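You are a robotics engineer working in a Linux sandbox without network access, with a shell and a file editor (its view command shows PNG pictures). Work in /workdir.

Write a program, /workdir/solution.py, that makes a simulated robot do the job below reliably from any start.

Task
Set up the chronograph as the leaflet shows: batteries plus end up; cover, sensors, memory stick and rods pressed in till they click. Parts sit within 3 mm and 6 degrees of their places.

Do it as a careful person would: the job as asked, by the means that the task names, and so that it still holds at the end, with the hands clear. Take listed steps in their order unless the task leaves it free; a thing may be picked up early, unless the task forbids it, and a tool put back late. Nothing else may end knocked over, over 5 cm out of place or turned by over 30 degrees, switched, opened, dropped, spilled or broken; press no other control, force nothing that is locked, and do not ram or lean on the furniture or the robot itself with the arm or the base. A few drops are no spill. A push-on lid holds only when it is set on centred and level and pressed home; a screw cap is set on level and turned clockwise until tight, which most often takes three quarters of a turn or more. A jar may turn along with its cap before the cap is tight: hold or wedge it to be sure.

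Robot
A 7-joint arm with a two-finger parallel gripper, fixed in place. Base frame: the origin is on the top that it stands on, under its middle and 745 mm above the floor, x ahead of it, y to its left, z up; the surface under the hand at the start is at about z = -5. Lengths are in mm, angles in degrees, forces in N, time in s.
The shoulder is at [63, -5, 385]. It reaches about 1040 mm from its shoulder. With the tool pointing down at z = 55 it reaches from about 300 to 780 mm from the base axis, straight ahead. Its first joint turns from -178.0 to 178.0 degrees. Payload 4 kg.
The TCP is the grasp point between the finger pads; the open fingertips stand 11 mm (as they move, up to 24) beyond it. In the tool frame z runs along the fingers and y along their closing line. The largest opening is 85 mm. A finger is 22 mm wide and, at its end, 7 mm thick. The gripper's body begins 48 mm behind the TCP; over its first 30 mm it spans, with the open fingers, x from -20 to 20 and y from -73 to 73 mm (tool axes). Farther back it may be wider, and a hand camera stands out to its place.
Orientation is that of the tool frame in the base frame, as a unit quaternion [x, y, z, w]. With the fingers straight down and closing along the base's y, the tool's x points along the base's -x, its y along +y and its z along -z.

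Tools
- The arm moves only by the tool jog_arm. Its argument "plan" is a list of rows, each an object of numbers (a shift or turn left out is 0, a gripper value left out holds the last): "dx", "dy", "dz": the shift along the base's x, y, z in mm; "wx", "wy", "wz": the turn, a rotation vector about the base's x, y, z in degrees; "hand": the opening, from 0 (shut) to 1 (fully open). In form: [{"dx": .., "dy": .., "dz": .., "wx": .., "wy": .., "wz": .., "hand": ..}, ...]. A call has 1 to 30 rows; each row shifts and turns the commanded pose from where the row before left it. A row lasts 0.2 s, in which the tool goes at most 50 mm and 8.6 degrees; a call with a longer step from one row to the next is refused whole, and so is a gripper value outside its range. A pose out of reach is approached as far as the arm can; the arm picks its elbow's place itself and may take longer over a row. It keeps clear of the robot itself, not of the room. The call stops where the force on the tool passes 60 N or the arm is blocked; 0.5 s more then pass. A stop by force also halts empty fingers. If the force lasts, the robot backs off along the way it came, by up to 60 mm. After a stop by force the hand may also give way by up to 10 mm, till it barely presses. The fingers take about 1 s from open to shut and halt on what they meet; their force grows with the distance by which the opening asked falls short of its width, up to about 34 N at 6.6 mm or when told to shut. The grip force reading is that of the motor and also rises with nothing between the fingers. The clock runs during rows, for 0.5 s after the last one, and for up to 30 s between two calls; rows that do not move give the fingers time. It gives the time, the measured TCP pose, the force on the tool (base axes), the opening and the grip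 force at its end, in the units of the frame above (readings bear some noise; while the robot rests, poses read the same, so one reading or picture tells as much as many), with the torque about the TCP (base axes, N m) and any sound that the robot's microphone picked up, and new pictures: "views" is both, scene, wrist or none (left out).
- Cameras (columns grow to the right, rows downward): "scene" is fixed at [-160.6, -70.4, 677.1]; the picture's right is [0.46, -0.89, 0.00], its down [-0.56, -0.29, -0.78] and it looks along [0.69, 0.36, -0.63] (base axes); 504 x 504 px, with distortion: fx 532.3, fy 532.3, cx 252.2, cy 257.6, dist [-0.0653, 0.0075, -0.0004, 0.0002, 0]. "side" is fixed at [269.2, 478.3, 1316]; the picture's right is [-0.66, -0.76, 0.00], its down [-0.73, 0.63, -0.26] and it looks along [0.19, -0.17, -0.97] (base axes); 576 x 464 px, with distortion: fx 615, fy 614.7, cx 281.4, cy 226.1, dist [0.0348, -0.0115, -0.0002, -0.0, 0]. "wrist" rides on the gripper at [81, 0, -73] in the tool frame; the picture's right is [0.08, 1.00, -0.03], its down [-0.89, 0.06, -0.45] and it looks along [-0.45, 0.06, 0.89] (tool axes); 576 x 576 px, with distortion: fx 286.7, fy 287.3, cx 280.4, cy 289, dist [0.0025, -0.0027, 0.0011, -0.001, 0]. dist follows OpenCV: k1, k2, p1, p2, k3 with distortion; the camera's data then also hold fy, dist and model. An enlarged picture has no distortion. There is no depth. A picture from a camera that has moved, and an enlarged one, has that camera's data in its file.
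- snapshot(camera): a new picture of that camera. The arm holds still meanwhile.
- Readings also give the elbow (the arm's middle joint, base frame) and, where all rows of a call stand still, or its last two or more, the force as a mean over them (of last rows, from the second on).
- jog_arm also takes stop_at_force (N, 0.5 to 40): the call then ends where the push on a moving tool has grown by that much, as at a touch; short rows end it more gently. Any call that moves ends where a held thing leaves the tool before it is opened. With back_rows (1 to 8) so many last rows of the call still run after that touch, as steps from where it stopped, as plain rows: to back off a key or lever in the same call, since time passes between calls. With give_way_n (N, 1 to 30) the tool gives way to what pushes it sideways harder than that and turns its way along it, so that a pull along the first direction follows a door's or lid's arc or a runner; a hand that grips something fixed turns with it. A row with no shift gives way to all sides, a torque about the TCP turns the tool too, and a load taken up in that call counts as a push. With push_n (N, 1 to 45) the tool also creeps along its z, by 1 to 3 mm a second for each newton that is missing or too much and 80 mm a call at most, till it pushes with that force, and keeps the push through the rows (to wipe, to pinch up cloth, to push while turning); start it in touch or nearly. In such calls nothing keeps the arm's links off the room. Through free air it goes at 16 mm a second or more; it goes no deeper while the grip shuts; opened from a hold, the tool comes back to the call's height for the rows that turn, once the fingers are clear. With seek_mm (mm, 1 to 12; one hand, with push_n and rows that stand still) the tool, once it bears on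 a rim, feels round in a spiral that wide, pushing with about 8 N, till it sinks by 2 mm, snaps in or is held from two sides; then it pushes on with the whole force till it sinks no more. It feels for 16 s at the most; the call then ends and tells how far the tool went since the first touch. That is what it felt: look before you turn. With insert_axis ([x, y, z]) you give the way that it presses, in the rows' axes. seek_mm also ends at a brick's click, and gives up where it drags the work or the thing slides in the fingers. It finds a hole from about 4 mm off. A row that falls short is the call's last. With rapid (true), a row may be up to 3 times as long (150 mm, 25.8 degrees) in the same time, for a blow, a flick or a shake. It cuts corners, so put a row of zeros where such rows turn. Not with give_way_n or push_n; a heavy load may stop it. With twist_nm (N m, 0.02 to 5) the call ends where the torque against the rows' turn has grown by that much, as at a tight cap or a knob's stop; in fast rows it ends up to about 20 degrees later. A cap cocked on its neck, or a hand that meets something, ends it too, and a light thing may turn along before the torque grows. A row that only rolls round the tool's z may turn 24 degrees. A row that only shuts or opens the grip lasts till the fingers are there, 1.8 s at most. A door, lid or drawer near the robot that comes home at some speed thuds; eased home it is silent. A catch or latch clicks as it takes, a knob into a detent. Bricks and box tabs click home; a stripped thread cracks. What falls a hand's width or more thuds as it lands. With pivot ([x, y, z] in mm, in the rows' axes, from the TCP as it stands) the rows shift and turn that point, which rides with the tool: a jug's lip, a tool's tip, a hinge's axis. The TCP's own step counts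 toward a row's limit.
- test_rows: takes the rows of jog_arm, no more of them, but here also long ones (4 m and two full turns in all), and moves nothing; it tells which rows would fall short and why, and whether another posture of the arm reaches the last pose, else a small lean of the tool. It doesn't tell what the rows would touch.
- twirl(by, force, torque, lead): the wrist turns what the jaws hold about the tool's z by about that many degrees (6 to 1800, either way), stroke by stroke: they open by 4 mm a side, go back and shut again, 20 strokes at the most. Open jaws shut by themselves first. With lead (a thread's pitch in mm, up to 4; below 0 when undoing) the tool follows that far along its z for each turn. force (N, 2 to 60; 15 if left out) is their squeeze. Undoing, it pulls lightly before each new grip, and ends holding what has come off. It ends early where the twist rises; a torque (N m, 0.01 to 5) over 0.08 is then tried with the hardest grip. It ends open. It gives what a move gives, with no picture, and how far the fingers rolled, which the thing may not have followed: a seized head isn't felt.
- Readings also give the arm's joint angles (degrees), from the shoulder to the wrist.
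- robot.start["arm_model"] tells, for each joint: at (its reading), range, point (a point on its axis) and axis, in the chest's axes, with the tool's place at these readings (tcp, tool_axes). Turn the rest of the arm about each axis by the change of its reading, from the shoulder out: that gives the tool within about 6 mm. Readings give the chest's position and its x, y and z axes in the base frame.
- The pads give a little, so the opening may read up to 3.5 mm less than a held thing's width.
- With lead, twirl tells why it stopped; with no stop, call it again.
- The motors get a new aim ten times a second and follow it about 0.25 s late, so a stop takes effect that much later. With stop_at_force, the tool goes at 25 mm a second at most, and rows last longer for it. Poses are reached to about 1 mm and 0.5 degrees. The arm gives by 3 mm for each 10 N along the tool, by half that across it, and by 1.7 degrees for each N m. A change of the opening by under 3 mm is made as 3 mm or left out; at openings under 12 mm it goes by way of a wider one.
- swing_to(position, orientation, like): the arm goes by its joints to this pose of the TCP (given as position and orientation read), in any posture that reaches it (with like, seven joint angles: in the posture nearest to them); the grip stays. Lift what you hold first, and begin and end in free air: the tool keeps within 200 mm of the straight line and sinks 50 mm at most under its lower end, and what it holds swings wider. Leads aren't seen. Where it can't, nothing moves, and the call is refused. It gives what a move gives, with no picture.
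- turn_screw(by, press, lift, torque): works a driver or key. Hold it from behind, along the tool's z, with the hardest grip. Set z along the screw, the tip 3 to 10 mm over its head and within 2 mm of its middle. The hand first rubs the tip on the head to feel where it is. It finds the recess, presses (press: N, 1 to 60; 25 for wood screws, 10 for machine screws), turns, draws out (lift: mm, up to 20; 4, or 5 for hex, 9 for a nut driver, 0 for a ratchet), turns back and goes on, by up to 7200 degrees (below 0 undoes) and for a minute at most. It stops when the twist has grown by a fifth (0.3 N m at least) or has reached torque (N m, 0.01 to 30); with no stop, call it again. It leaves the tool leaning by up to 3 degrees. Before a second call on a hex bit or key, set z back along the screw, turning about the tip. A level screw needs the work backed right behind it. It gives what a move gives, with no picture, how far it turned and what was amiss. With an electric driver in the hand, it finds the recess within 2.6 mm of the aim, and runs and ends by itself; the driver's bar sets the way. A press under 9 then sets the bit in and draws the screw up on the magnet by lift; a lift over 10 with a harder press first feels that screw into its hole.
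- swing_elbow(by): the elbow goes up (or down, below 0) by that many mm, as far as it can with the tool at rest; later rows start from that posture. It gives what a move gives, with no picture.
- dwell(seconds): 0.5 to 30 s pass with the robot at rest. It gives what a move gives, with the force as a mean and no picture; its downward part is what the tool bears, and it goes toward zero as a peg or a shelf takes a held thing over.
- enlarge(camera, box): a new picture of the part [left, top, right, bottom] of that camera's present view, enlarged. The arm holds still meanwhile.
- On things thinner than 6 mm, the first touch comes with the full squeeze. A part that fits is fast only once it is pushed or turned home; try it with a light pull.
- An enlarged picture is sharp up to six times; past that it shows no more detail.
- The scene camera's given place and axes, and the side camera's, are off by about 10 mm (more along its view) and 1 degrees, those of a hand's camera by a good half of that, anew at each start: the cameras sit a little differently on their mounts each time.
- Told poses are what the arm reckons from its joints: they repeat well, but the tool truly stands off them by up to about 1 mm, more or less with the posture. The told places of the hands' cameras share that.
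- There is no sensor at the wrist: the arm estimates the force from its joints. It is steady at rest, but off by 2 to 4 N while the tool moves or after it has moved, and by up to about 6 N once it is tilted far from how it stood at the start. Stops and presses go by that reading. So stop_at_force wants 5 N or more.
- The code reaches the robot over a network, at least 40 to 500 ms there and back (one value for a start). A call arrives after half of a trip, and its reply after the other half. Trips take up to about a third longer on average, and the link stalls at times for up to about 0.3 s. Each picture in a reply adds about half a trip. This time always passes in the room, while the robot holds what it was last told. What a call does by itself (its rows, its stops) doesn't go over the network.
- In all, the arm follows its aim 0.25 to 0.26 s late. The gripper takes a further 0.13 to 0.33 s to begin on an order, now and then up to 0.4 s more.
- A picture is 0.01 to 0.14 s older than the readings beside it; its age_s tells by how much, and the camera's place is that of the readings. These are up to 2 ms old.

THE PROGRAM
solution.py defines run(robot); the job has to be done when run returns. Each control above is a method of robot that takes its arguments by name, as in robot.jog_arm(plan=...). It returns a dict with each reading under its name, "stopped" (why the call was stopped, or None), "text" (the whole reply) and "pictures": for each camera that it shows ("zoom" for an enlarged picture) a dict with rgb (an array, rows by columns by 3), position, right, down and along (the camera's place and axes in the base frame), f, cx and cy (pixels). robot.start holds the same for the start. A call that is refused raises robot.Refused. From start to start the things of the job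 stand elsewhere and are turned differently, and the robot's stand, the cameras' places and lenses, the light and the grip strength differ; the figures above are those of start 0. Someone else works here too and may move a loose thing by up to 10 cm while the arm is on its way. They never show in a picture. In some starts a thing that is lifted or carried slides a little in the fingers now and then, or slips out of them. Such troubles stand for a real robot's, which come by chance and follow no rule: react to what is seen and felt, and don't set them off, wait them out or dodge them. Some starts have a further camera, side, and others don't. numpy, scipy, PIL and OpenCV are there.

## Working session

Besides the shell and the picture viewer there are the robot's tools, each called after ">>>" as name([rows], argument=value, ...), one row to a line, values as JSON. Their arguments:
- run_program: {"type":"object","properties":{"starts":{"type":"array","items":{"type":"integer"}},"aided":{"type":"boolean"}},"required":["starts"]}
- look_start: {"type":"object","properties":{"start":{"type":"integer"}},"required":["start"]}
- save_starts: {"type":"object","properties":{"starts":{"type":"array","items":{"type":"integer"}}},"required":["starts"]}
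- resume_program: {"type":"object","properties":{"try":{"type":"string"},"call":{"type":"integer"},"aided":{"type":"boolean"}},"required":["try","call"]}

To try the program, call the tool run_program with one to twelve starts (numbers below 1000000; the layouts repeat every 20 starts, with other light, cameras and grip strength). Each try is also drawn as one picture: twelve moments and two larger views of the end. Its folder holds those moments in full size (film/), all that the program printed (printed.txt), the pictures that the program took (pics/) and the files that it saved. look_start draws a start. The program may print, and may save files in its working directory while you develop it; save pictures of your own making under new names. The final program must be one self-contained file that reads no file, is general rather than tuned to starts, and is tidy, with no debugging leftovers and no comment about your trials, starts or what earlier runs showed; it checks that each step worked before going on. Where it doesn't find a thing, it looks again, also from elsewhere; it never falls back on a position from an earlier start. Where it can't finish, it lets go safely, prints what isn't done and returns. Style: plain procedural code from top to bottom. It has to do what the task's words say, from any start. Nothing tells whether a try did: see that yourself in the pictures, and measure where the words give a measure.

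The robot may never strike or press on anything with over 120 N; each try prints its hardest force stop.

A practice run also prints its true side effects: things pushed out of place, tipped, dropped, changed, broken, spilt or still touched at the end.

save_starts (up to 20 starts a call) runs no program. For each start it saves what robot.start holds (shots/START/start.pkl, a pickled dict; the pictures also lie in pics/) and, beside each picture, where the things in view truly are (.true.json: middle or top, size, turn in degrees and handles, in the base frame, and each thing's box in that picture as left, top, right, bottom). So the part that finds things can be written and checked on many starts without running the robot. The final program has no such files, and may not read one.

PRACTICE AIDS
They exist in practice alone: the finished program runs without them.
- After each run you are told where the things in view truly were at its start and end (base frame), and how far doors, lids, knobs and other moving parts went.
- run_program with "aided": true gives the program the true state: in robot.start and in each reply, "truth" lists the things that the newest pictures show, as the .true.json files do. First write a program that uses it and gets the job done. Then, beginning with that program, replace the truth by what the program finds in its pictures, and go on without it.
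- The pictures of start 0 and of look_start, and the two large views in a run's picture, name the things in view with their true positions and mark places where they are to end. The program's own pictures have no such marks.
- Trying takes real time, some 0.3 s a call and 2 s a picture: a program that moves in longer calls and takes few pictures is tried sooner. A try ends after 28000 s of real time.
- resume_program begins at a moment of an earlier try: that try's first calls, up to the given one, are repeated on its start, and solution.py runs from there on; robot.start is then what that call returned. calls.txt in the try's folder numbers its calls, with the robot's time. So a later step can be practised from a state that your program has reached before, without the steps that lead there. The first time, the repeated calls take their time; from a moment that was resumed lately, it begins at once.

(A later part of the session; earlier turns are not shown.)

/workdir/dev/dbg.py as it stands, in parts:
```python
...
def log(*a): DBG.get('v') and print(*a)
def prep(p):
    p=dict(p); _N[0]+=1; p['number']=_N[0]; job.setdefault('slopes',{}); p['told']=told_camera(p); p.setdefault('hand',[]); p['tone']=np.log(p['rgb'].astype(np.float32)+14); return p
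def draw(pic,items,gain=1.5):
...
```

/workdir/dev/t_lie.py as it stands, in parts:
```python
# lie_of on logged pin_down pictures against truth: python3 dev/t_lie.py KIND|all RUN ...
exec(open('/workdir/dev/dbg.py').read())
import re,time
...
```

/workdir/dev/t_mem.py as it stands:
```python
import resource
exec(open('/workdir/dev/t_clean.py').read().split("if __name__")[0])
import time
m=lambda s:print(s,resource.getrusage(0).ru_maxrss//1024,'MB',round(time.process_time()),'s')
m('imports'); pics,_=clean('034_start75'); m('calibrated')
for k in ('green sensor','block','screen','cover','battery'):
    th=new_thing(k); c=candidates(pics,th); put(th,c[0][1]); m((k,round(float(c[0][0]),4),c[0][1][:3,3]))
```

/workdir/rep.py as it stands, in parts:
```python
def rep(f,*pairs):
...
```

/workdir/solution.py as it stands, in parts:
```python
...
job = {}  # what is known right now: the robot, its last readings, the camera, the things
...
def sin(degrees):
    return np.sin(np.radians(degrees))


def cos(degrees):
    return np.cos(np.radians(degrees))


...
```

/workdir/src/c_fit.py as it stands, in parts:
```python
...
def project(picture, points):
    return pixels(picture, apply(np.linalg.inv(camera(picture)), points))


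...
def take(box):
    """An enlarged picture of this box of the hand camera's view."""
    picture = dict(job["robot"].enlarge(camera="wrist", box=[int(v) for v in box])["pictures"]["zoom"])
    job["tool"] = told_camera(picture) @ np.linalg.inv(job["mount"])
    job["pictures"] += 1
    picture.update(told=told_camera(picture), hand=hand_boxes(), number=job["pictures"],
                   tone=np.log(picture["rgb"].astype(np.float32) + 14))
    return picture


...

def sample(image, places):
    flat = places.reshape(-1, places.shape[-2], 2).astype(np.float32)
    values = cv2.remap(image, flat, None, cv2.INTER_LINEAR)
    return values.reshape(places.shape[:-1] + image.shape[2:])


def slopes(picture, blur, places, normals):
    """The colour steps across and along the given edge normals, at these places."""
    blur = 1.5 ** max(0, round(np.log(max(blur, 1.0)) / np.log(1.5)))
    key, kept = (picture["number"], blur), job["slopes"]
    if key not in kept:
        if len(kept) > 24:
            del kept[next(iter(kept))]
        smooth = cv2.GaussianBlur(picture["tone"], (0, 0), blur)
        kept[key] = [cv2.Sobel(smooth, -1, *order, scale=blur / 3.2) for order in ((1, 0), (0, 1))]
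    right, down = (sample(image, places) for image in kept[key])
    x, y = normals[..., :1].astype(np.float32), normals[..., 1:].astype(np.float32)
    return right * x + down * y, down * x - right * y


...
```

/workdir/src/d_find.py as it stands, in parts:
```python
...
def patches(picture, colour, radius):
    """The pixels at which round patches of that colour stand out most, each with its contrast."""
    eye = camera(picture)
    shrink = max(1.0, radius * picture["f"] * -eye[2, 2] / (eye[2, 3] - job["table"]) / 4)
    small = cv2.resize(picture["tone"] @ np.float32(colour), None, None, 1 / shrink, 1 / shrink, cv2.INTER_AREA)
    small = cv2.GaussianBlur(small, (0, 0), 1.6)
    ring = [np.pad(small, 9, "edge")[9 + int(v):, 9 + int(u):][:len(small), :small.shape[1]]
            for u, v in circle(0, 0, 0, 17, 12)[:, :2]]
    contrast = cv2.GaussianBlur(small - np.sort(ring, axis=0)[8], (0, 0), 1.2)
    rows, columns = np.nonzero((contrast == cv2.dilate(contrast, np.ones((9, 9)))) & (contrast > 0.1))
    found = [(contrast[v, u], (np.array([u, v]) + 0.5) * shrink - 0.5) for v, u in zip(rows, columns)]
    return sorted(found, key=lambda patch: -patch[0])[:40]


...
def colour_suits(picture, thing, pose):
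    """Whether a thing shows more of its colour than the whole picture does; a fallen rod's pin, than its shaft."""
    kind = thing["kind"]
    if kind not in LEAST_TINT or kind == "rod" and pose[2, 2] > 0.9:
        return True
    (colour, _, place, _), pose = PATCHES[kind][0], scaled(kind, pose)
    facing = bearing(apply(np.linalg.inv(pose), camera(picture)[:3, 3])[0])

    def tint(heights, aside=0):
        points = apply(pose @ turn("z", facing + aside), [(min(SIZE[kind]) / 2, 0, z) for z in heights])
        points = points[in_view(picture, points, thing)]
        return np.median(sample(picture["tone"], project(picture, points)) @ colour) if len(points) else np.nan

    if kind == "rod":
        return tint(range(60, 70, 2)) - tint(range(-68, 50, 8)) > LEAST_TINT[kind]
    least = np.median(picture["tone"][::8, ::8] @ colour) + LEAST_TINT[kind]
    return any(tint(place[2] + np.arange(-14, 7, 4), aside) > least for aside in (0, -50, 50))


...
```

```bash
cd /workdir && diff -rq src old/src_v28; python3 - <<'E'
from rep import rep
rep('c_fit.py','''number=job["pictures"],
                   tone=np.log(picture["rgb"].astype(np.float32) + 14))
''','''number=job["pictures"])
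''',
'''def sample(image''','''def tone(colours):
    """Colours on a logarithmic scale, on which steps hardly depend on the light."""
    return np.log(colours.astype(np.float32) + 14)


def sample(image''',
'len(kept) > 24','len(kept) > 7',
'cv2.GaussianBlur(picture["tone"]','cv2.GaussianBlur(tone(picture["rgb"])')
rep('d_find.py','cv2.resize(picture["tone"] @','cv2.resize(tone(picture["rgb"]) @',
'sample(picture["tone"], project(picture, points))','tone(sample(picture["rgb"], project(picture, points)))',
'picture["tone"][::8, ::8]','tone(picture["rgb"][::8, ::8])')
s=open('dev/dbg.py').read().replace(" p['tone']=np.log(p['rgb'].astype(np.float32)+14);",""); open('dev/dbg.py','w').write(s)
E
grep -n '"tone"' src/*.py; export OMP_NUM_THREADS=1 OPENBLAS_NUM_THREADS=1; (python3 dev/t_mem.py & (time python3 dev/t_lie.py all 027_start49) 2>&1 | head -3; wait); python3 build.py; awk 'length>120' solution.py | wc -l; cp -r src old/src_v29
```

```text
imports 91 MB 0 s
calibrated 189 MB 16 s
('green sensor', 0.494, array([ 420.85, -367.64,   10.75])) 191 MB 17 s
('block', 0.6649, array([ 281.22, -271.81,    7.57])) 197 MB 24 s
('screen', 0.702, array([ 335.93, -116.94,    2.28])) 224 MB 28 s
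('cover', 0.4797, array([402.24, -11.53,  11.28])) 224 MB 31 s
('battery', 0.5076, array([162.17,  31.32,  21.34])) 224 MB 32 s
027_start49 bat#82 0.00 none | bat#90 0.36 e1 t90/90 | bat#112 0.49 e1 t0/0 | bat#146 0.52 e1 t0/0 | gre#279 0.00 none | gre#287 0.39 e1 t90/90 | gre#314 0.58 e1 t0/0 | red#370 0.48 e9 t90/160 | red#376 0.56 e10 t179/160 | red#398 0.53 e0 t180/179 | red#420 0.45 e0 t90/90 | red#449 0.60 e1 t0/0 | sti#511 0.51 e1 t0/0 | rod#639 0.40 e0 t0/0 | rod#645 0.38 e0 t0/0 | rod#706 0.12 none | rod#712 0.10 none | rod#718 0.26 e0 t0/0 | rod#724 0.43 e1 t0/0

real	1m3.079s
0
```

```bash
cd /workdir && cat > dev/seq.py <<'E'
import glob,sys,re
for d in sorted(glob.glob('runs/'+sys.argv[1]+'*')):
    try: c=[l.split() for l in open(d+'/calls.txt')]
    except Exception: continue
    s=''.join({'enlarge':'P','jog_arm':'.','swing_to':'S'}.get(x[3],'?') for x in c if len(x)>3)
    first=s.find('.',1)
    print(d[5:],len(s),'stock',first,'looks',[(m.start()+1,m.group().count('P')) for m in re.finditer(r'(?:S+P){3,}',s) if m.start()>first])
    if sys.argv[2:]:
        for i in range(0,len(s),50): print(i+1,s[i:i+50])
E
python3 dev/seq.py 035; python3 dev/seq.py 035_start95 1
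```

```text
035_start80 452 stock 54 looks [(201, 7)]
035_start81 443 stock 53 looks []
035_start82 27 stock -1 looks []
035_start83 508 stock 55 looks [(202, 3)]
035_start85 513 stock 57 looks [(164, 6)]
035_start86 503 stock 54 looks []
035_start88 482 stock 54 looks [(155, 6)]
035_start92 557 stock 53 looks [(62, 4), (213, 6), (520, 3)]
035_start95 619 stock 82 looks [(99, 6), (129, 3), (162, 3), (545, 6)]
035_start98 484 stock 61 looks []
035_start95 619 stock 82 looks [(99, 6), (129, 3), (162, 3), (545, 6)]
1 .SPPPSPPPSPPPSPPPSPPPSPPPSPSPSPSPSPSPSPSPSPSPSPSPS
51 PSSPSSPSPSPSSPPPPPSPPPPPSPPPPPSP.S.....SP......PSS
101 SPSPSPSPSPSP.SP......SSS....SPSSSPSP.SP......PSSSS
151 SSSSSSP....SPSSPSP..SP......PSPPP.......S.....P.SS
201 P......PSSSPPP.......S.....P.SSSP......PSSSSPPP...
251 ....S.....P.SP......PSSPPP.........SSP......PSSSSP
301 PP.......S............SSP......PSSPPP.........S...
351 ........SSP......PSSSPPP.........S..........SSP...
401 ...PSSPPP.......S...........SP......PSSPPP.......S
451 ............SP......PSSPPP.........S.............S
501 SP......PSPPP.........S.............SP......SPSPSP
551 SPSPSP.SP......PSSSPPP.......S.....P.SP......PSSSP
601 PP........S.....PSP
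```

>>> run_program(starts=[102,104,109,107,110,111,113,114,116,117,119,121])

```text
start 102: the program ran to its end; ended at 982 s after 486 calls; force stops 0; side effects: none; picture: runs/036_start102/film.png
truly, at the start (base frame, mm): chronograph base middle [327.0, 183.0, 18.0], turned -31.0 degrees; battery middle [782.0, -133.0, 22.0], turned 141.0 degrees; battery middle [661.0, -71.0, 22.0], turned 5.0 degrees; battery middle [445.0, -31.0, 22.0], turned -27.0 degrees; light screen middle [581.0, 113.0, 5.0], turned 48.0 degrees; light screen middle [486.0, -50.0, 5.0], turned -46.0 degrees; green sensor middle [609.0, -12.0, 13.0], turned 139.0 degrees; red sensor middle [674.0, -266.0, 13.0], turned -5.0 degrees; battery cover middle [179.0, -13.0, 13.0], turned -84.0 degrees; memory stick middle [555.0, -290.0, 31.0], turned 155.0 degrees; screen rod middle [507.0, -267.0, 71.0], turned 75.0 degrees; screen rod middle [529.0, -221.0, 71.0], turned 145.0 degrees; screen rod middle [551.0, -174.0, 71.0], turned -28.0 degrees; screen rod middle [573.0, -128.0, 71.0], turned 72.0 degrees; blind slat middle [593.0, -612.0, 389.0], turned to 0.0 degrees (shut -2.0, open 82.0); chronograph parts block middle [564.0, -209.0, 10.0], turned -25.0 degrees
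truly, at the end (base frame, mm): chronograph base middle [328.0, 184.0, 18.0], turned -31.0 degrees; battery middle [315.0, 216.0, 34.0], turned -160.0 degrees; battery middle [338.0, 202.0, 34.0], turned -26.0 degrees; battery middle [363.0, 186.0, 34.0], turned -58.0 degrees; light screen middle [236.0, 240.0, 138.0], turned 149.0 degrees; light screen middle [421.0, 129.0, 138.0], turned -31.0 degrees; green sensor middle [236.0, 239.0, 34.0], turned 149.0 degrees; red sensor middle [420.0, 129.0, 34.0], turned -31.0 degrees; battery cover middle [339.0, 201.0, 47.0], turned -31.0 degrees; memory stick middle [358.0, 133.0, 43.0], turned 149.0 degrees; screen rod middle [254.0, 269.0, 78.0], turned -140.0 degrees; screen rod middle [438.0, 159.0, 78.0], turned -160.0 degrees; screen rod middle [402.0, 98.0, 78.0], turned -18.0 degrees; screen rod middle [217.0, 208.0, 78.0], turned 80.0 degrees; chronograph leaflet middle [596.0, 272.0, 125.0], turned -33.0 degrees; reducer ring middle [118.0, 249.0, 8.0], turned -153.0 degrees
truly, parts that move: blind slat turns from -2 (shut) to 82 (open) degrees: 0 at the start, 0 to 0 on the way, 0 at the end
The chronograph is set up.

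start 104: the program ran to its end; ended at 1087 s after 508 calls; force stops 0; side effects: none; picture: runs/036_start104/film.png
truly, at the start (base frame, mm): chronograph base middle [276.0, 163.0, 16.0], turned -80.0 degrees; battery middle [410.0, -144.0, 21.0], turned 169.0 degrees; battery middle [181.0, -418.0, 21.0], turned -46.0 degrees; battery middle [120.0, -309.0, 21.0], turned -99.0 degrees; light screen middle [328.0, -117.0, 2.0], turned -178.0 degrees; light screen middle [397.0, -43.0, 2.0], turned 29.0 degrees; green sensor middle [470.0, -293.0, 10.0], turned -101.0 degrees; red sensor middle [308.0, -359.0, 10.0], turned 112.0 degrees; battery cover middle [156.0, 114.0, 11.0], turned -96.0 degrees; memory stick middle [232.0, -308.0, 31.0], turned 100.0 degrees; screen rod middle [222.0, -251.0, 74.0], turned -61.0 degrees; screen rod middle [278.0, -242.0, 74.0], turned -95.0 degrees; screen rod middle [333.0, -232.0, 74.0], turned 80.0 degrees; screen rod middle [389.0, -222.0, 74.0], turned 55.0 degrees; chronograph leaflet middle [567.0, -17.0, 126.0], turned -81.0 degrees; chronograph parts block middle [310.0, -265.0, 7.0], turned -80.0 degrees
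truly, at the end (base frame, mm): chronograph base middle [276.0, 163.0, 16.0], turned -80.0 degrees; battery middle [298.0, 167.0, 33.0], turned 134.0 degrees; battery middle [294.0, 197.0, 33.0], turned 131.0 degrees; battery middle [304.0, 137.0, 33.0], turned 0.0 degrees; light screen middle [298.0, 47.0, 147.0], turned -80.0 degrees; light screen middle [256.0, 279.0, 147.0], turned 100.0 degrees; green sensor middle [256.0, 279.0, 34.0], turned -80.0 degrees; red sensor middle [297.0, 47.0, 34.0], turned 100.0 degrees; battery cover middle [299.0, 167.0, 48.0], turned -80.0 degrees; memory stick middle [256.0, 102.0, 43.0], turned -79.0 degrees; screen rod middle [259.0, 40.0, 82.0], turned 60.0 degrees; screen rod middle [335.0, 54.0, 82.0], turned -50.0 degrees; screen rod middle [217.0, 272.0, 82.0], turned 155.0 degrees; screen rod middle [294.0, 286.0, 82.0], turned 145.0 degrees; reducer ring middle [375.0, 339.0, 4.0], turned 157.0 degrees; yellow paddle middle [336.0, 425.0, 0.0], turned -97.0 degrees
truly, parts that move: blind slat turns from -2 (shut) to 82 (open) degrees: 0 at the start, 0 to 0 on the way, 0 at the end
The chronograph is set up.

start 109: the program ran to its end; ended at 1033 s after 469 calls; force stops 0; side effects: none; picture: runs/036_start109/film.png
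truly, at the start (base frame, mm): chronograph base middle [369.0, -19.0, 15.0], turned -27.0 degrees; battery middle [657.0, -113.0, 20.0], turned 179.0 degrees; battery middle [502.0, 84.0, 20.0], turned -87.0 degrees; battery middle [805.0, -393.0, 20.0], turned 133.0 degrees; light screen middle [547.0, -176.0, 2.0], turned -43.0 degrees; light screen middle [587.0, -221.0, 2.0], turned -39.0 degrees; green sensor middle [596.0, -65.0, 10.0], turned -167.0 degrees; red sensor middle [882.0, -276.0, 10.0], turned -78.0 degrees; battery cover middle [318.0, -161.0, 10.0], turned -34.0 degrees; memory stick middle [674.0, -323.0, 29.0], turned 147.0 degrees; screen rod middle [630.0, -294.0, 69.0], turned -78.0 degrees; screen rod middle [658.0, -250.0, 69.0], turned 108.0 degrees; screen rod middle [686.0, -206.0, 69.0], turned -69.0 degrees; screen rod middle [715.0, -162.0, 69.0], turned 58.0 degrees; chronograph leaflet middle [720.0, 60.0, 120.0], turned -44.0 degrees; reducer ring middle [300.0, 130.0, 4.0], turned 170.0 degrees
truly, at the end (base frame, mm): chronograph base middle [368.0, -19.0, 15.0], turned -28.0 degrees; battery middle [378.0, -1.0, 31.0], turned 151.0 degrees; battery middle [403.0, -14.0, 31.0], turned -115.0 degrees; battery middle [352.0, 13.0, 31.0], turned 64.0 degrees; light screen middle [465.0, -70.0, 138.0], turned -27.0 degrees; light screen middle [270.0, 32.0, 138.0], turned -28.0 degrees; green sensor middle [270.0, 32.0, 32.0], turned 153.0 degrees; red sensor middle [465.0, -70.0, 32.0], turned 152.0 degrees; battery cover middle [377.0, -1.0, 45.0], turned -28.0 degrees; memory stick middle [400.0, -69.0, 40.0], turned 153.0 degrees; screen rod middle [482.0, -38.0, 77.0], turned -43.0 degrees; screen rod middle [448.0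, -102.0, 77.0], turned 67.0 degrees; screen rod middle [287.0, 64.0, 77.0], turned -93.0 degrees; screen rod middle [254.0, 0.0, 77.0], turned -12.0 degrees; reducer ring middle [300.0, 130.0, 4.0], turned 170.0 degrees; red paddle middle [202.0, 84.0, 0.0], turned -30.0 degrees
The chronograph is set up.

start 107: the program ran to its end; ended at 998 s after 483 calls; force stops 0; side effects: none; picture: runs/036_start107/film.png
truly, at the start (base frame, mm): chronograph base middle [324.0, 285.0, 19.0], turned -171.0 degrees; battery middle [503.0, 324.0, 24.0], turned 109.0 degrees; battery middle [803.0, 310.0, 24.0], turned -29.0 degrees; battery middle [745.0, 51.0, 24.0], turned -67.0 degrees; light screen middle [540.0, 247.0, 6.0], turned 6.0 degrees; light screen middle [796.0, -50.0, 6.0], turned -41.0 degrees; green sensor middle [711.0, 283.0, 14.0], turned 84.0 degrees; red sensor middle [616.0, 360.0, 14.0], turned -73.0 degrees; battery cover middle [343.0, 78.0, 14.0], turned -2.0 degrees; memory stick middle [672.0, 39.0, 34.0], turned 179.0 degrees; screen rod middle [616.0, 40.0, 76.0], turned -179.0 degrees; screen rod middle [616.0, 95.0, 76.0], turned 39.0 degrees; screen rod middle [617.0, 150.0, 76.0], turned 164.0 degrees; screen rod middle [617.0, 205.0, 76.0], turned 24.0 degrees; chronograph parts block middle [644.0, 122.0, 11.0], turned -1.0 degrees; blind slat middle [920.0, -273.0, 389.0], turned to 0.0 degrees (shut -2.0, open 82.0)
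truly, at the end (base frame, mm): chronograph base middle [324.0, 285.0, 19.0], turned -171.0 degrees; battery middle [357.0, 268.0, 36.0], turned 88.0 degrees; battery middle [297.0, 259.0, 36.0], turned 86.0 degrees; battery middle [327.0, 263.0, 36.0], turned -49.0 degrees; light screen middle [437.0, 302.0, 148.0], turned 9.0 degrees; light screen middle [209.0, 268.0, 148.0], turned 8.0 degrees; green sensor middle [437.0, 302.0, 37.0], turned -171.0 degrees; red sensor middle [210.0, 267.0, 37.0], turned 9.0 degrees; battery cover middle [327.0, 263.0, 50.0], turned 9.0 degrees; memory stick middle [265.0, 306.0, 46.0], turned -171.0 degrees; screen rod middle [431.0, 340.0, 84.0], turned -140.0 degrees; screen rod middle [443.0, 265.0, 84.0], turned 33.0 degrees; screen rod middle [204.0, 305.0, 84.0], turned 173.0 degrees; screen rod middle [216.0, 230.0, 84.0], turned 19.0 degrees; chronograph leaflet middle [419.0, 508.0, 131.0], turned -3.0 degrees; reducer ring middle [115.0, 282.0, 7.0], turned -75.0 degrees
truly, parts that move: blind slat turns from -2 (shut) to 82 (open) degrees: 0 at the start, 0 to 0 on the way, 0 at the end
The chronograph is set up.

start 110: the program ran to its end; ended at 993 s after 501 calls; force stops 0; side effects: none; picture: runs/036_start110/film.png
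truly, at the start (base frame, mm): chronograph base middle [338.0, 216.0, 14.0], turned -6.0 degrees; battery middle [935.0, 215.0, 19.0], turned 151.0 degrees; battery middle [510.0, 199.0, 19.0], turned 108.0 degrees; battery middle [570.0, 324.0, 19.0], turned -12.0 degrees; light screen middle [606.0, 212.0, 1.0], turned -14.0 degrees; light screen middle [553.0, 78.0, 1.0], turned -13.0 degrees; green sensor middle [767.0, 298.0, 9.0], turned -20.0 degrees; red sensor middle [723.0, -87.0, 9.0], turned 5.0 degrees; battery cover middle [365.0, 76.0, 9.0], turned -10.0 degrees; memory stick middle [765.0, 22.0, 29.0], turned 166.0 degrees; screen rod middle [711.0, 36.0, 71.0], turned 139.0 degrees; screen rod middle [724.0, 90.0, 71.0], turned 84.0 degrees; screen rod middle [738.0, 143.0, 71.0], turned -14.0 degrees; screen rod middle [751.0, 196.0, 71.0], turned 31.0 degrees; chronograph leaflet middle [557.0, 479.0, 123.0], turned -11.0 degrees
truly, at the end (base frame, mm): chronograph base middle [338.0, 216.0, 14.0], turned -6.0 degrees; battery middle [310.0, 241.0, 31.0], turned -80.0 degrees; battery middle [371.0, 234.0, 31.0], turned 73.0 degrees; battery middle [340.0, 238.0, 31.0], turned -47.0 degrees; light screen middle [223.0, 228.0, 143.0], turned -6.0 degrees; light screen middle [453.0, 204.0, 143.0], turned -6.0 degrees; green sensor middle [223.0, 228.0, 32.0], turned 174.0 degrees; red sensor middle [453.0, 204.0, 32.0], turned -6.0 degrees; battery cover middle [340.0, 238.0, 45.0], turned -6.0 degrees; memory stick middle [390.0, 180.0, 41.0], turned -6.0 degrees; screen rod middle [457.0, 242.0, 79.0], turned 162.0 degrees; screen rod middle [449.0, 166.0, 79.0], turned 62.0 degrees; screen rod middle [227.0, 266.0, 79.0], turned -6.0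 degrees; screen rod middle [219.0, 190.0, 79.0], turned 175.0 degrees; chronograph leaflet middle [557.0, 479.0, 123.0], turned -11.0 degrees; red paddle middle [142.0, 225.0, -1.0], turned -10.0 degrees
truly, parts that move: blind slat turns from -2 (shut) to 82 (open) degrees: 0 at the start, 0 to 0 on the way, 0 at the end
The chronograph is set up.

start 111: the program ran to its end; ended at 1091 s after 518 calls; force stops 0; side effects: none; picture: runs/036_start111/film.png
truly, at the start (base frame, mm): chronograph base middle [302.0, 131.0, 16.0], turned -76.0 degrees; battery middle [450.0, -220.0, 21.0], turned 7.0 degrees; battery middle [501.0, -254.0, 21.0], turned 77.0 degrees; battery middle [317.0, -403.0, 21.0], turned 53.0 degrees; light screen middle [259.0, -122.0, 2.0], turned 176.0 degrees; light screen middle [382.0, -122.0, 2.0], turned 131.0 degrees; green sensor middle [373.0, -377.0, 10.0], turned -1.0 degrees; red sensor middle [218.0, -408.0, 10.0], turned -79.0 degrees; battery cover middle [188.0, 57.0, 11.0], turned -92.0 degrees; screen rod middle [212.0, -258.0, 76.0], turned -4.0 degrees; screen rod middle [270.0, -251.0, 76.0], turned -108.0 degrees; screen rod middle [328.0, -244.0, 76.0], turned 26.0 degrees; screen rod middle [386.0, -237.0, 76.0], turned -50.0 degrees; chronograph leaflet middle [528.0, 51.0, 123.0], turned -79.0 degrees; chronograph parts block middle [302.0, -277.0, 7.0], turned -83.0 degrees
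truly, at the end (base frame, mm): chronograph base middle [302.0, 131.0, 16.0], turned -76.0 degrees; battery middle [317.0, 167.0, 34.0], turned 140.0 degrees; battery middle [332.0, 105.0, 34.0], turned -120.0 degrees; battery middle [325.0, 136.0, 34.0], turned -144.0 degrees; light screen middle [331.0, 12.0, 153.0], turned -77.0 degrees; light screen middle [273.0, 250.0, 153.0], turned 104.0 degrees; green sensor middle [273.0, 250.0, 35.0], turned 103.0 degrees; red sensor middle [331.0, 12.0, 35.0], turned -76.0 degrees; battery cover middle [325.0, 136.0, 49.0], turned 104.0 degrees; memory stick middle [285.0, 66.0, 44.0], turned 104.0 degrees; screen rod middle [291.0, 2.0, 85.0], turned 6.0 degrees; screen rod middle [234.0, 240.0, 85.0], turned -21.0 degrees; screen rod middle [370.0, 21.0, 85.0], turned 48.0 degrees; screen rod middle [313.0, 259.0, 85.0], turned 24.0 degrees; chronograph leaflet middle [528.0, 51.0, 123.0], turned -79.0 degrees; reducer ring middle [251.0, 352.0, 3.0], turned -167.0 degrees
truly, parts that move: blind slat turns from -2 (shut) to 82 (open) degrees: 0 at the start, 0 to 0 on the way, 0 at the end
The chronograph is set up.

start 113: the program ran to its end; ended at 880 s after 453 calls; force stops 0; side effects: none; picture: runs/036_start113/film.png
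truly, at the start (base frame, mm): chronograph base middle [121.0, 307.0, 16.0], turned 16.0 degrees; battery middle [476.0, 471.0, 21.0], turned -149.0 degrees; battery middle [642.0, 477.0, 21.0], turned 17.0 degrees; battery middle [697.0, 178.0, 21.0], turned 96.0 degrees; light screen middle [343.0, 287.0, 3.0], turned 4.0 degrees; light screen middle [304.0, 414.0, 3.0], turned -175.0 degrees; green sensor middle [542.0, 548.0, 11.0], turned 174.0 degrees; red sensor middle [672.0, 248.0, 11.0], turned 44.0 degrees; battery cover middle [216.0, 435.0, 11.0], turned -152.0 degrees; memory stick middle [475.0, 229.0, 30.0], turned -174.0 degrees; screen rod middle [422.0, 223.0, 71.0], turned -31.0 degrees; screen rod middle [416.0, 276.0, 71.0], turned 74.0 degrees; screen rod middle [411.0, 329.0, 71.0], turned 124.0 degrees; screen rod middle [406.0, 382.0, 71.0], turned -100.0 degrees; chronograph parts block middle [441.0, 305.0, 8.0], turned 6.0 degrees; chronograph leaflet middle [254.0, 607.0, 125.0], turned 11.0 degrees
truly, at the end (base frame, mm): chronograph base middle [121.0, 308.0, 16.0], turned 16.0 degrees; battery middle [142.0, 336.0, 32.0], turned -177.0 degrees; battery middle [115.0, 328.0, 32.0], turned 97.0 degrees; light screen middle [14.0, 277.0, 140.0], turned 17.0 degrees; light screen middle [227.0, 340.0, 140.0], turned -164.0 degrees; green sensor middle [15.0, 276.0, 33.0], turned 16.0 degrees; red sensor middle [227.0, 339.0, 33.0], turned 16.0 degrees; battery cover middle [115.0, 328.0, 46.0], turned -163.0 degrees; memory stick middle [180.0, 295.0, 42.0], turned -163.0 degrees; screen rod middle [238.0, 304.0, 79.0], turned -21.0 degrees; screen rod middle [217.0, 374.0, 79.0], turned 96.0 degrees; screen rod middle [4.0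, 311.0, 79.0], turned -153.0 degrees; screen rod middle [25.0, 241.0, 79.0], turned -56.0 degrees; chronograph leaflet middle [254.0, 607.0, 125.0], turned 11.0 degrees; chronograph parts block middle [441.0, 305.0, 8.0], turned 6.0 degrees; reducer ring middle [-85.0, 337.0, 6.0], turned -106.0 degrees
truly, parts that move: blind slat turns from -2 (shut) to 82 (open) degrees: 0 at the start, 0 to 0 on the way, 0 at the end
The chronograph is set up.

start 114: the program ran to its end; ended at 925 s after 470 calls; force stops 0; side effects: none; picture: runs/036_start114/film.png
truly, at the start (base frame, mm): chronograph base middle [321.0, 184.0, 20.0], turned -15.0 degrees; battery middle [609.0, 250.0, 25.0], turned -94.0 degrees; battery middle [769.0, 247.0, 25.0], turned -169.0 degrees; battery middle [776.0, -101.0, 25.0], turned 31.0 degrees; light screen middle [521.0, 180.0, 7.0], turned -10.0 degrees; light screen middle [608.0, 126.0, 7.0], turned 7.0 degrees; green sensor middle [683.0, -87.0, 15.0], turned -62.0 degrees; red sensor middle [835.0, 109.0, 15.0], turned -17.0 degrees; battery cover middle [462.0, 286.0, 15.0], turned 2.0 degrees; memory stick middle [745.0, -3.0, 35.0], turned -9.0 degrees; screen rod middle [689.0, 7.0, 78.0], turned 175.0 degrees; screen rod middle [699.0, 63.0, 78.0], turned 117.0 degrees; screen rod middle [709.0, 118.0, 78.0], turned -82.0 degrees; screen rod middle [719.0, 174.0, 78.0], turned -43.0 degrees; chronograph leaflet middle [558.0, 427.0, 131.0], turned -13.0 degrees
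truly, at the end (base frame, mm): chronograph base middle [322.0, 184.0, 20.0], turned -15.0 degrees; battery middle [357.0, 198.0, 38.0], turned -138.0 degrees; battery middle [298.0, 214.0, 38.0], turned -139.0 degrees; battery middle [328.0, 205.0, 38.0], turned 31.0 degrees; light screen middle [436.0, 154.0, 152.0], turned -15.0 degrees; light screen middle [208.0, 213.0, 152.0], turned -15.0 degrees; green sensor middle [207.0, 214.0, 39.0], turned -15.0 degrees; red sensor middle [436.0, 154.0, 39.0], turned 165.0 degrees; battery cover middle [327.0, 206.0, 52.0], turned -15.0 degrees; memory stick middle [368.0, 140.0, 48.0], turned -15.0 degrees; screen rod middle [446.0, 192.0, 87.0], turned -159.0 degrees; screen rod middle [426.0, 116.0, 87.0], turned 83.0 degrees; screen rod middle [217.0, 251.0, 87.0], turned -71.0 degrees; screen rod middle [197.0, 176.0, 87.0], turned -93.0 degrees; chronograph leaflet middle [558.0, 427.0, 131.0], turned -13.0 degrees; reducer ring middle [165.0, 328.0, 9.0], turned -119.0 degrees
truly, parts that move: blind slat turns from -2 (shut) to 82 (open) degrees: 0 at the start, 0 to 0 on the way, 0 at the end
The chronograph is set up.

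start 116: the program ran to its end; ended at 957 s after 499 calls; force stops 0; side effects: none; picture: runs/036_start116/film.png
truly, at the start (base frame, mm): chronograph base middle [327.0, 288.0, 14.0], turned -1.0 degrees; battery middle [746.0, 389.0, 19.0], turned 154.0 degrees; battery middle [504.0, 261.0, 19.0], turned 119.0 degrees; battery middle [766.0, 84.0, 19.0], turned -166.0 degrees; light screen middle [531.0, 369.0, 0.0], turned 176.0 degrees; light screen middle [590.0, 222.0, 0.0], turned -15.0 degrees; green sensor middle [816.0, 151.0, 8.0], turned -144.0 degrees; red sensor middle [850.0, 368.0, 8.0], turned -98.0 degrees; battery cover middle [398.0, 410.0, 9.0], turned 134.0 degrees; memory stick middle [736.0, 165.0, 29.0], turned -178.0 degrees; screen rod middle [678.0, 164.0, 72.0], turned -140.0 degrees; screen rod middle [676.0, 221.0, 72.0], turned -68.0 degrees; screen rod middle [674.0, 278.0, 72.0], turned 47.0 degrees; screen rod middle [673.0, 334.0, 72.0], turned 83.0 degrees
truly, at the end (base frame, mm): chronograph base middle [327.0, 289.0, 14.0], turned -1.0 degrees; battery middle [296.0, 312.0, 31.0], turned 108.0 degrees; battery middle [358.0, 311.0, 31.0], turned 88.0 degrees; battery middle [328.0, 312.0, 31.0], turned -167.0 degrees; light screen middle [208.0, 291.0, 147.0], turned 179.0 degrees; light screen middle [446.0, 286.0, 147.0], turned -1.0 degrees; green sensor middle [208.0, 291.0, 32.0], turned -1.0 degrees; red sensor middle [446.0, 286.0, 32.0], turned 179.0 degrees; battery cover middle [328.0, 311.0, 46.0], turned -1.0 degrees; memory stick middle [384.0, 256.0, 41.0], turned 180.0 degrees; screen rod middle [447.0, 326.0, 81.0], turned -114.0 degrees; screen rod middle [446.0,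 247.0, 81.0], turned -100.0 degrees; screen rod middle [209.0, 330.0, 81.0], turned 45.0 degrees; screen rod middle [207.0, 252.0, 81.0], turned 81.0 degrees; chronograph leaflet middle [502.0, 573.0, 125.0], turned 0.0 degrees; reducer ring middle [147.0, 386.0, 2.0], turned -115.0 degrees
truly, parts that move: blind slat turns from -2 (shut) to 82 (open) degrees: 0 at the start, 0 to 0 on the way, 0 at the end
The chronograph is set up.

start 117: the program ran to its end; ended at 1020 s after 491 calls; force stops 0; side effects: none; picture: runs/036_start117/film.png
truly, at the start (base frame, mm): chronograph base middle [197.0, 290.0, 10.0], turned -3.0 degrees; battery middle [734.0, 362.0, 15.0], turned 14.0 degrees; battery middle [509.0, 411.0, 15.0], turned -168.0 degrees; battery middle [751.0, 279.0, 15.0], turned -99.0 degrees; light screen middle [418.0, 347.0, -3.0], turned -6.0 degrees; light screen middle [309.0, 399.0, -3.0], turned -119.0 degrees; green sensor middle [638.0, 387.0, 5.0], turned -158.0 degrees; red sensor middle [773.0, 241.0, 5.0], turned 48.0 degrees; battery cover middle [295.0, 180.0, 5.0], turned 19.0 degrees; memory stick middle [637.0, 133.0, 24.0], turned -142.0 degrees; screen rod middle [594.0, 100.0, 66.0], turned -174.0 degrees; screen rod middle [561.0, 143.0, 66.0], turned 61.0 degrees; screen rod middle [528.0, 185.0, 66.0], turned 33.0 degrees; screen rod middle [495.0, 228.0, 66.0], turned 172.0 degrees; chronograph leaflet middle [386.0, 571.0, 113.0], turned 0.0 degrees; chronograph parts block middle [566.0, 180.0, 2.0], turned 38.0 degrees
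truly, at the end (base frame, mm): chronograph base middle [197.0, 290.0, 10.0], turned -3.0 degrees; battery middle [170.0, 313.0, 27.0], turned 146.0 degrees; battery middle [227.0, 310.0, 27.0], turned 144.0 degrees; battery middle [198.0, 311.0, 27.0], turned 123.0 degrees; light screen middle [84.0, 296.0, 136.0], turned -3.0 degrees; light screen middle [310.0, 284.0, 136.0], turned -3.0 degrees; green sensor middle [85.0, 296.0, 28.0], turned 177.0 degrees; red sensor middle [310.0, 284.0, 28.0], turned 177.0 degrees; battery cover middle [198.0, 311.0, 41.0], turned -3.0 degrees; memory stick middle [250.0, 258.0, 36.0], turned 177.0 degrees; screen rod middle [83.0, 258.0, 73.0], turned -79.0 degrees; screen rod middle [87.0, 333.0, 73.0], turned -175.0 degrees; screen rod middle [308.0, 247.0, 73.0], turned 83.0 degrees; screen rod middle [312.0, 321.0, 73.0], turned -153.0 degrees; reducer ring middle [3.0, 384.0, 0.0], turned -50.0 degrees; red paddle middle [34.0, 174.0, -5.0], turned -41.0 degrees
truly, parts that move: blind slat turns from -2 (shut) to 82 (open) degrees: 0 at the start, 0 to 0 on the way, 0 at the end
The chronograph is set up.

start 119: the program ran to its end; ended at 968 s after 457 calls; force stops 0; side effects: none; picture: runs/036_start119/film.png
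truly, at the start (base frame, mm): chronograph base middle [360.0, 186.0, 18.0], turned 164.0 degrees; battery middle [761.0, 21.0, 22.0], turned -25.0 degrees; battery middle [836.0, 130.0, 22.0], turned 10.0 degrees; battery middle [536.0, 299.0, 22.0], turned -5.0 degrees; light screen middle [788.0, 246.0, 5.0], turned 173.0 degrees; light screen middle [460.0, -6.0, 5.0], turned -130.0 degrees; green sensor middle [592.0, 45.0, 13.0], turned 90.0 degrees; red sensor middle [772.0, -91.0, 13.0], turned -159.0 degrees; battery cover middle [268.0, 32.0, 13.0], turned -11.0 degrees; memory stick middle [708.0, 7.0, 31.0], turned 166.0 degrees; screen rod middle [658.0, 20.0, 70.0], turned -158.0 degrees; screen rod middle [670.0, 70.0, 70.0], turned 69.0 degrees; screen rod middle [683.0, 119.0, 70.0], turned -79.0 degrees; screen rod middle [695.0, 169.0, 70.0], turned -170.0 degrees; chronograph parts block middle [702.0, 88.0, 10.0], turned -14.0 degrees; blind slat middle [836.0, -412.0, 389.0], turned to 0.0 degrees (shut -2.0, open 82.0)
truly, at the end (base frame, mm): chronograph base middle [358.0, 183.0, 18.0], turned 165.0 degrees; battery middle [353.0, 163.0, 33.0], turned -39.0 degrees; battery middle [326.0, 171.0, 33.0], turned 114.0 degrees; battery middle [380.0, 157.0, 33.0], turned -34.0 degrees; light screen middle [255.0, 211.0, 138.0], turned -16.0 degrees; light screen middle [462.0, 154.0, 138.0], turned -16.0 degrees; green sensor middle [462.0, 155.0, 34.0], turned -15.0 degrees; red sensor middle [255.0, 212.0, 34.0], turned -15.0 degrees; battery cover middle [353.0, 164.0, 47.0], turned -15.0 degrees; memory stick middle [316.0, 224.0, 43.0], turned 165.0 degrees; screen rod middle [471.0, 189.0, 78.0], turned -129.0 degrees; screen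 rod middle [452.0, 121.0, 78.0], turned 60.0 degrees; screen rod middle [264.0, 246.0, 78.0], turned -80.0 degrees; screen rod middle [246.0, 178.0, 78.0], turned -170.0 degrees; chronograph leaflet middle [542.0, 420.0, 125.0], turned -17.0 degrees; reducer ring middle [138.0, 266.0, 7.0], turned -157.0 degrees
truly, parts that move: blind slat turns from -2 (shut) to 82 (open) degrees: 0 at the start, 0 to 0 on the way, 0 at the end
The chronograph is set up.

start 121: the program ran to its end; ended at 1009 s after 439 calls; force stops 0; side effects: none; picture: runs/036_start121/film.png
truly, at the start (base frame, mm): chronograph base middle [285.0, 271.0, 10.0], turned -7.0 degrees; battery middle [596.0, -50.0, 15.0], turned 135.0 degrees; battery middle [533.0, 240.0, 15.0], turned -144.0 degrees; battery middle [519.0, 194.0, 15.0], turned -136.0 degrees; light screen middle [456.0, 355.0, -3.0], turned 95.0 degrees; light screen middle [598.0, 236.0, -3.0], turned -170.0 degrees; green sensor middle [847.0, 316.0, 5.0], turned -68.0 degrees; red sensor middle [677.0, 353.0, 5.0], turned -108.0 degrees; battery cover middle [392.0, 109.0, 5.0], turned 39.0 degrees; memory stick middle [755.0, 132.0, 25.0], turned -177.0 degrees; screen rod middle [700.0, 129.0, 66.0], turned 144.0 degrees; screen rod middle [697.0, 183.0, 66.0], turned 113.0 degrees; screen rod middle [694.0, 237.0, 66.0], turned -61.0 degrees; screen rod middle [690.0, 291.0, 66.0], turned 50.0 degrees; chronograph parts block middle [723.0, 211.0, 2.0], turned 3.0 degrees
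truly, at the end (base frame, mm): chronograph base middle [285.0, 271.0, 10.0], turned -7.0 degrees; battery middle [259.0, 296.0, 27.0], turned -172.0 degrees; battery middle [288.0, 292.0, 27.0], turned 162.0 degrees; battery middle [317.0, 289.0, 27.0], turned -174.0 degrees; light screen middle [398.0, 258.0, 136.0], turned 173.0 degrees; light screen middle [173.0, 286.0, 136.0], turned 173.0 degrees; green sensor middle [173.0, 285.0, 28.0], turned 173.0 degrees; red sensor middle [397.0, 257.0, 28.0], turned -7.0 degrees; battery cover middle [288.0, 293.0, 41.0], turned -7.0 degrees; memory stick middle [335.0, 235.0, 36.0], turned -7.0 degrees; screen rod middle [402.0, 294.0, 74.0], turned 163.0 degrees; screen rod middle [392.0, 220.0, 74.0], turned 87.0 degrees; screen rod middle [178.0, 322.0, 74.0], turned -56.0 degrees; screen rod middle [169.0, 248.0, 74.0], turned 22.0 degrees; chronograph leaflet middle [417.0, 514.0, 116.0], turned -2.0 degrees; reducer ring middle [91.0, 302.0, -1.0], turned -76.0 degrees
truly, parts that move: blind slat turns from -2 (shut) to 82 (open) degrees: 0 at the start, 0 to 0 on the way, 0 at the end
The chronograph is set up.
```

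```bash
cd /workdir; cat > dev/measure.py <<'E'
import numpy as np
# base; batteries; screens; green; red; cover; stick; rods  (x y z [turn]) as reported at the end of run 036
D={102:"328 184 18 -31|315 216 34,338 202 34,363 186 34|236 240 138 149,421 129 138 -31|236 239 34 149|420 129 34 -31|339 201 47 -31|358 133 43 149|254 269 78,438 159 78,402 98 78,217 208 78",
104:"276 163 16 -80|298 167 33,294 197 33,304 137 33|298 47 147 -80,256 279 147 100|256 279 34 -80|297 47 34 100|299 167 48 -80|256 102 43 -79|259 40 82,335 54 82,217 272 82,294 286 82",
109:"368 -19 15 -28|378 -1 31,403 -14 31,352 13 31|465 -70 138 -27,270 32 138 -28|270 32 32 153|465 -70 32 152|377 -1 45 -28|400 -69 40 153|482 -38 77,448 -102 77,287 64 77,254 0 77",
107:"324 285 19 -171|357 268 36,297 259 36,327 263 36|437 302 148 9,209 268 148 8|437 302 37 -171|210 267 37 9|327 263 50 9|265 306 46 -171|431 340 84,443 265 84,204 305 84,216 230 84",
110:"338 216 14 -6|310 241 31,371 234 31,340 238 31|223 228 143 -6,453 204 143 -6|223 228 32 174|453 204 32 -6|340 238 45 -6|390 180 41 -6|457 242 79,449 166 79,227 266 79,219 190 79",
111:"302 131 16 -76|317 167 34,332 105 34,325 136 34|331 12 153 -77,273 250 153 104|273 250 35 103|331 12 35 -76|325 136 49 104|285 66 44 104|291 2 85,234 240 85,370 21 85,313 259 85",
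113:"121 308 16 16|142 336 32,115 328 32|14 277 140 17,227 340 140 -164|15 276 33 16|227 339 33 16|115 328 46 -163|180 295 42 -163|238 304 79,217 374 79,4 311 79,25 241 79",
114:"322 184 20 -15|357 198 38,298 214 38,328 205 38|436 154 152 -15,208 213 152 -15|207 214 39 -15|436 154 39 165|327 206 52 -15|368 140 48 -15|446 192 87,426 116 87,217 251 87,197 176 87",
116:"327 289 14 -1|296 312 31,358 311 31,328 312 31|208 291 147 179,446 286 147 -1|208 291 32 -1|446 286 32 179|328 311 46 -1|384 256 41 180|447 326 81,446 247 81,209 330 81,207 252 81",
117:"197 290 10 -3|170 313 27,227 310 27,198 311 27|84 296 136 -3,310 284 136 -3|85 296 28 177|310 284 28 177|198 311 41 -3|250 258 36 177|83 258 73,87 333 73,308 247 73,312 321 73",
119:"358 183 18 165|353 163 33,326 171 33,380 157 33|255 211 138 -16,462 154 138 -16|462 155 34 -15|255 212 34 -15|353 164 47 -15|316 224 43 165|471 189 78,452 121 78,264 246 78,246 178 78",
121:"285 271 10 -7|259 296 27,288 292 27,317 289 27|398 258 136 173,173 286 136 173|173 285 28 173|397 257 28 -7|288 293 41 -7|335 235 36 -7|402 294 74,392 220 74,178 322 74,169 248 74"}
SE=[[(x,22,17) for x in(-30,0,30)],[(x,0,129) for x in(-115,115)],[(-115,0,18)],[(115,0,18)],[(0,22,31)],[(55,-30,27)],[(x,y,65) for x in(-115,115) for y in(-38,38)]]
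for s,t in D.items():
    G=[[list(map(float,p.split())) for p in g.split(',')] for g in t.split('|')]; b=G[0][0]; a=np.radians(b[3]); R=np.array([[np.cos(a),-np.sin(a),0],[np.sin(a),np.cos(a),0],[0,0,1]])
    sc=np.hypot(*np.subtract(G[3][0],G[4][0])[:2])/230
    e=[min(np.linalg.norm(np.subtract(p[:3],b[:3])@R-sc*np.array(q)) for q in se) for g,se in zip(G[1:],SE) for p in g]
    print(s,'worst mm %.1f'%max(e),'worst deg',max(abs((p[3]-b[3]+90)%180-90) for g in G[1:] for p in g if len(p)>3),len(e),'parts')
E
python3 dev/measure.py; python3 dev/seq.py 036; python3 - <<'E'
import cv2,glob,os,numpy as np
ims=[]
for d in sorted(glob.glob('runs/036_*')):
    f=max(glob.glob(d+'/pics/*_zoom.png'),key=lambda f:int(os.path.basename(f).split('_')[0]))
    im=cv2.resize(cv2.imread(f),(380,380)); im=(255*(im/255.)**.7).astype(np.uint8); cv2.putText(im,d[-3:],(5,22),0,.7,(0,255,255),2); ims.append(im)
cv2.imwrite('/tmp/m.jpg',np.vstack([np.hstack(ims[i:i+4]) for i in range(0,12,4)]))
E
```

```text
102 worst mm 1.4 worst deg 0.0 13 parts
104 worst mm 1.9 worst deg 1.0 13 parts
109 worst mm 1.3 worst deg 1.0 13 parts
107 worst mm 1.9 worst deg 1.0 13 parts
110 worst mm 1.1 worst deg 0.0 13 parts
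111 worst mm 1.5 worst deg 1.0 13 parts
113 worst mm 1.8 worst deg 1.0 12 parts
114 worst mm 1.8 worst deg 0.0 13 parts
116 worst mm 1.5 worst deg 1.0 13 parts
117 worst mm 1.3 worst deg 0.0 13 parts
119 worst mm 1.8 worst deg 1.0 13 parts
121 worst mm 1.4 worst deg 0.0 13 parts
036_start102 486 stock 55 looks [(162, 3)]
036_start104 508 stock 86 looks [(202, 3), (463, 7)]
036_start107 483 stock 78 looks []
036_start109 469 stock 53 looks []
036_start110 501 stock 54 looks []
036_start111 518 stock 55 looks [(173, 3)]
036_start113 453 stock 56 looks [(196, 7)]
036_start114 470 stock 54 looks []
036_start116 499 stock 82 looks []
036_start117 491 stock 56 looks [(64, 4), (420, 6)]
036_start119 457 stock 55 looks [(64, 4)]
036_start121 439 stock 53 looks [(233, 3)]
```

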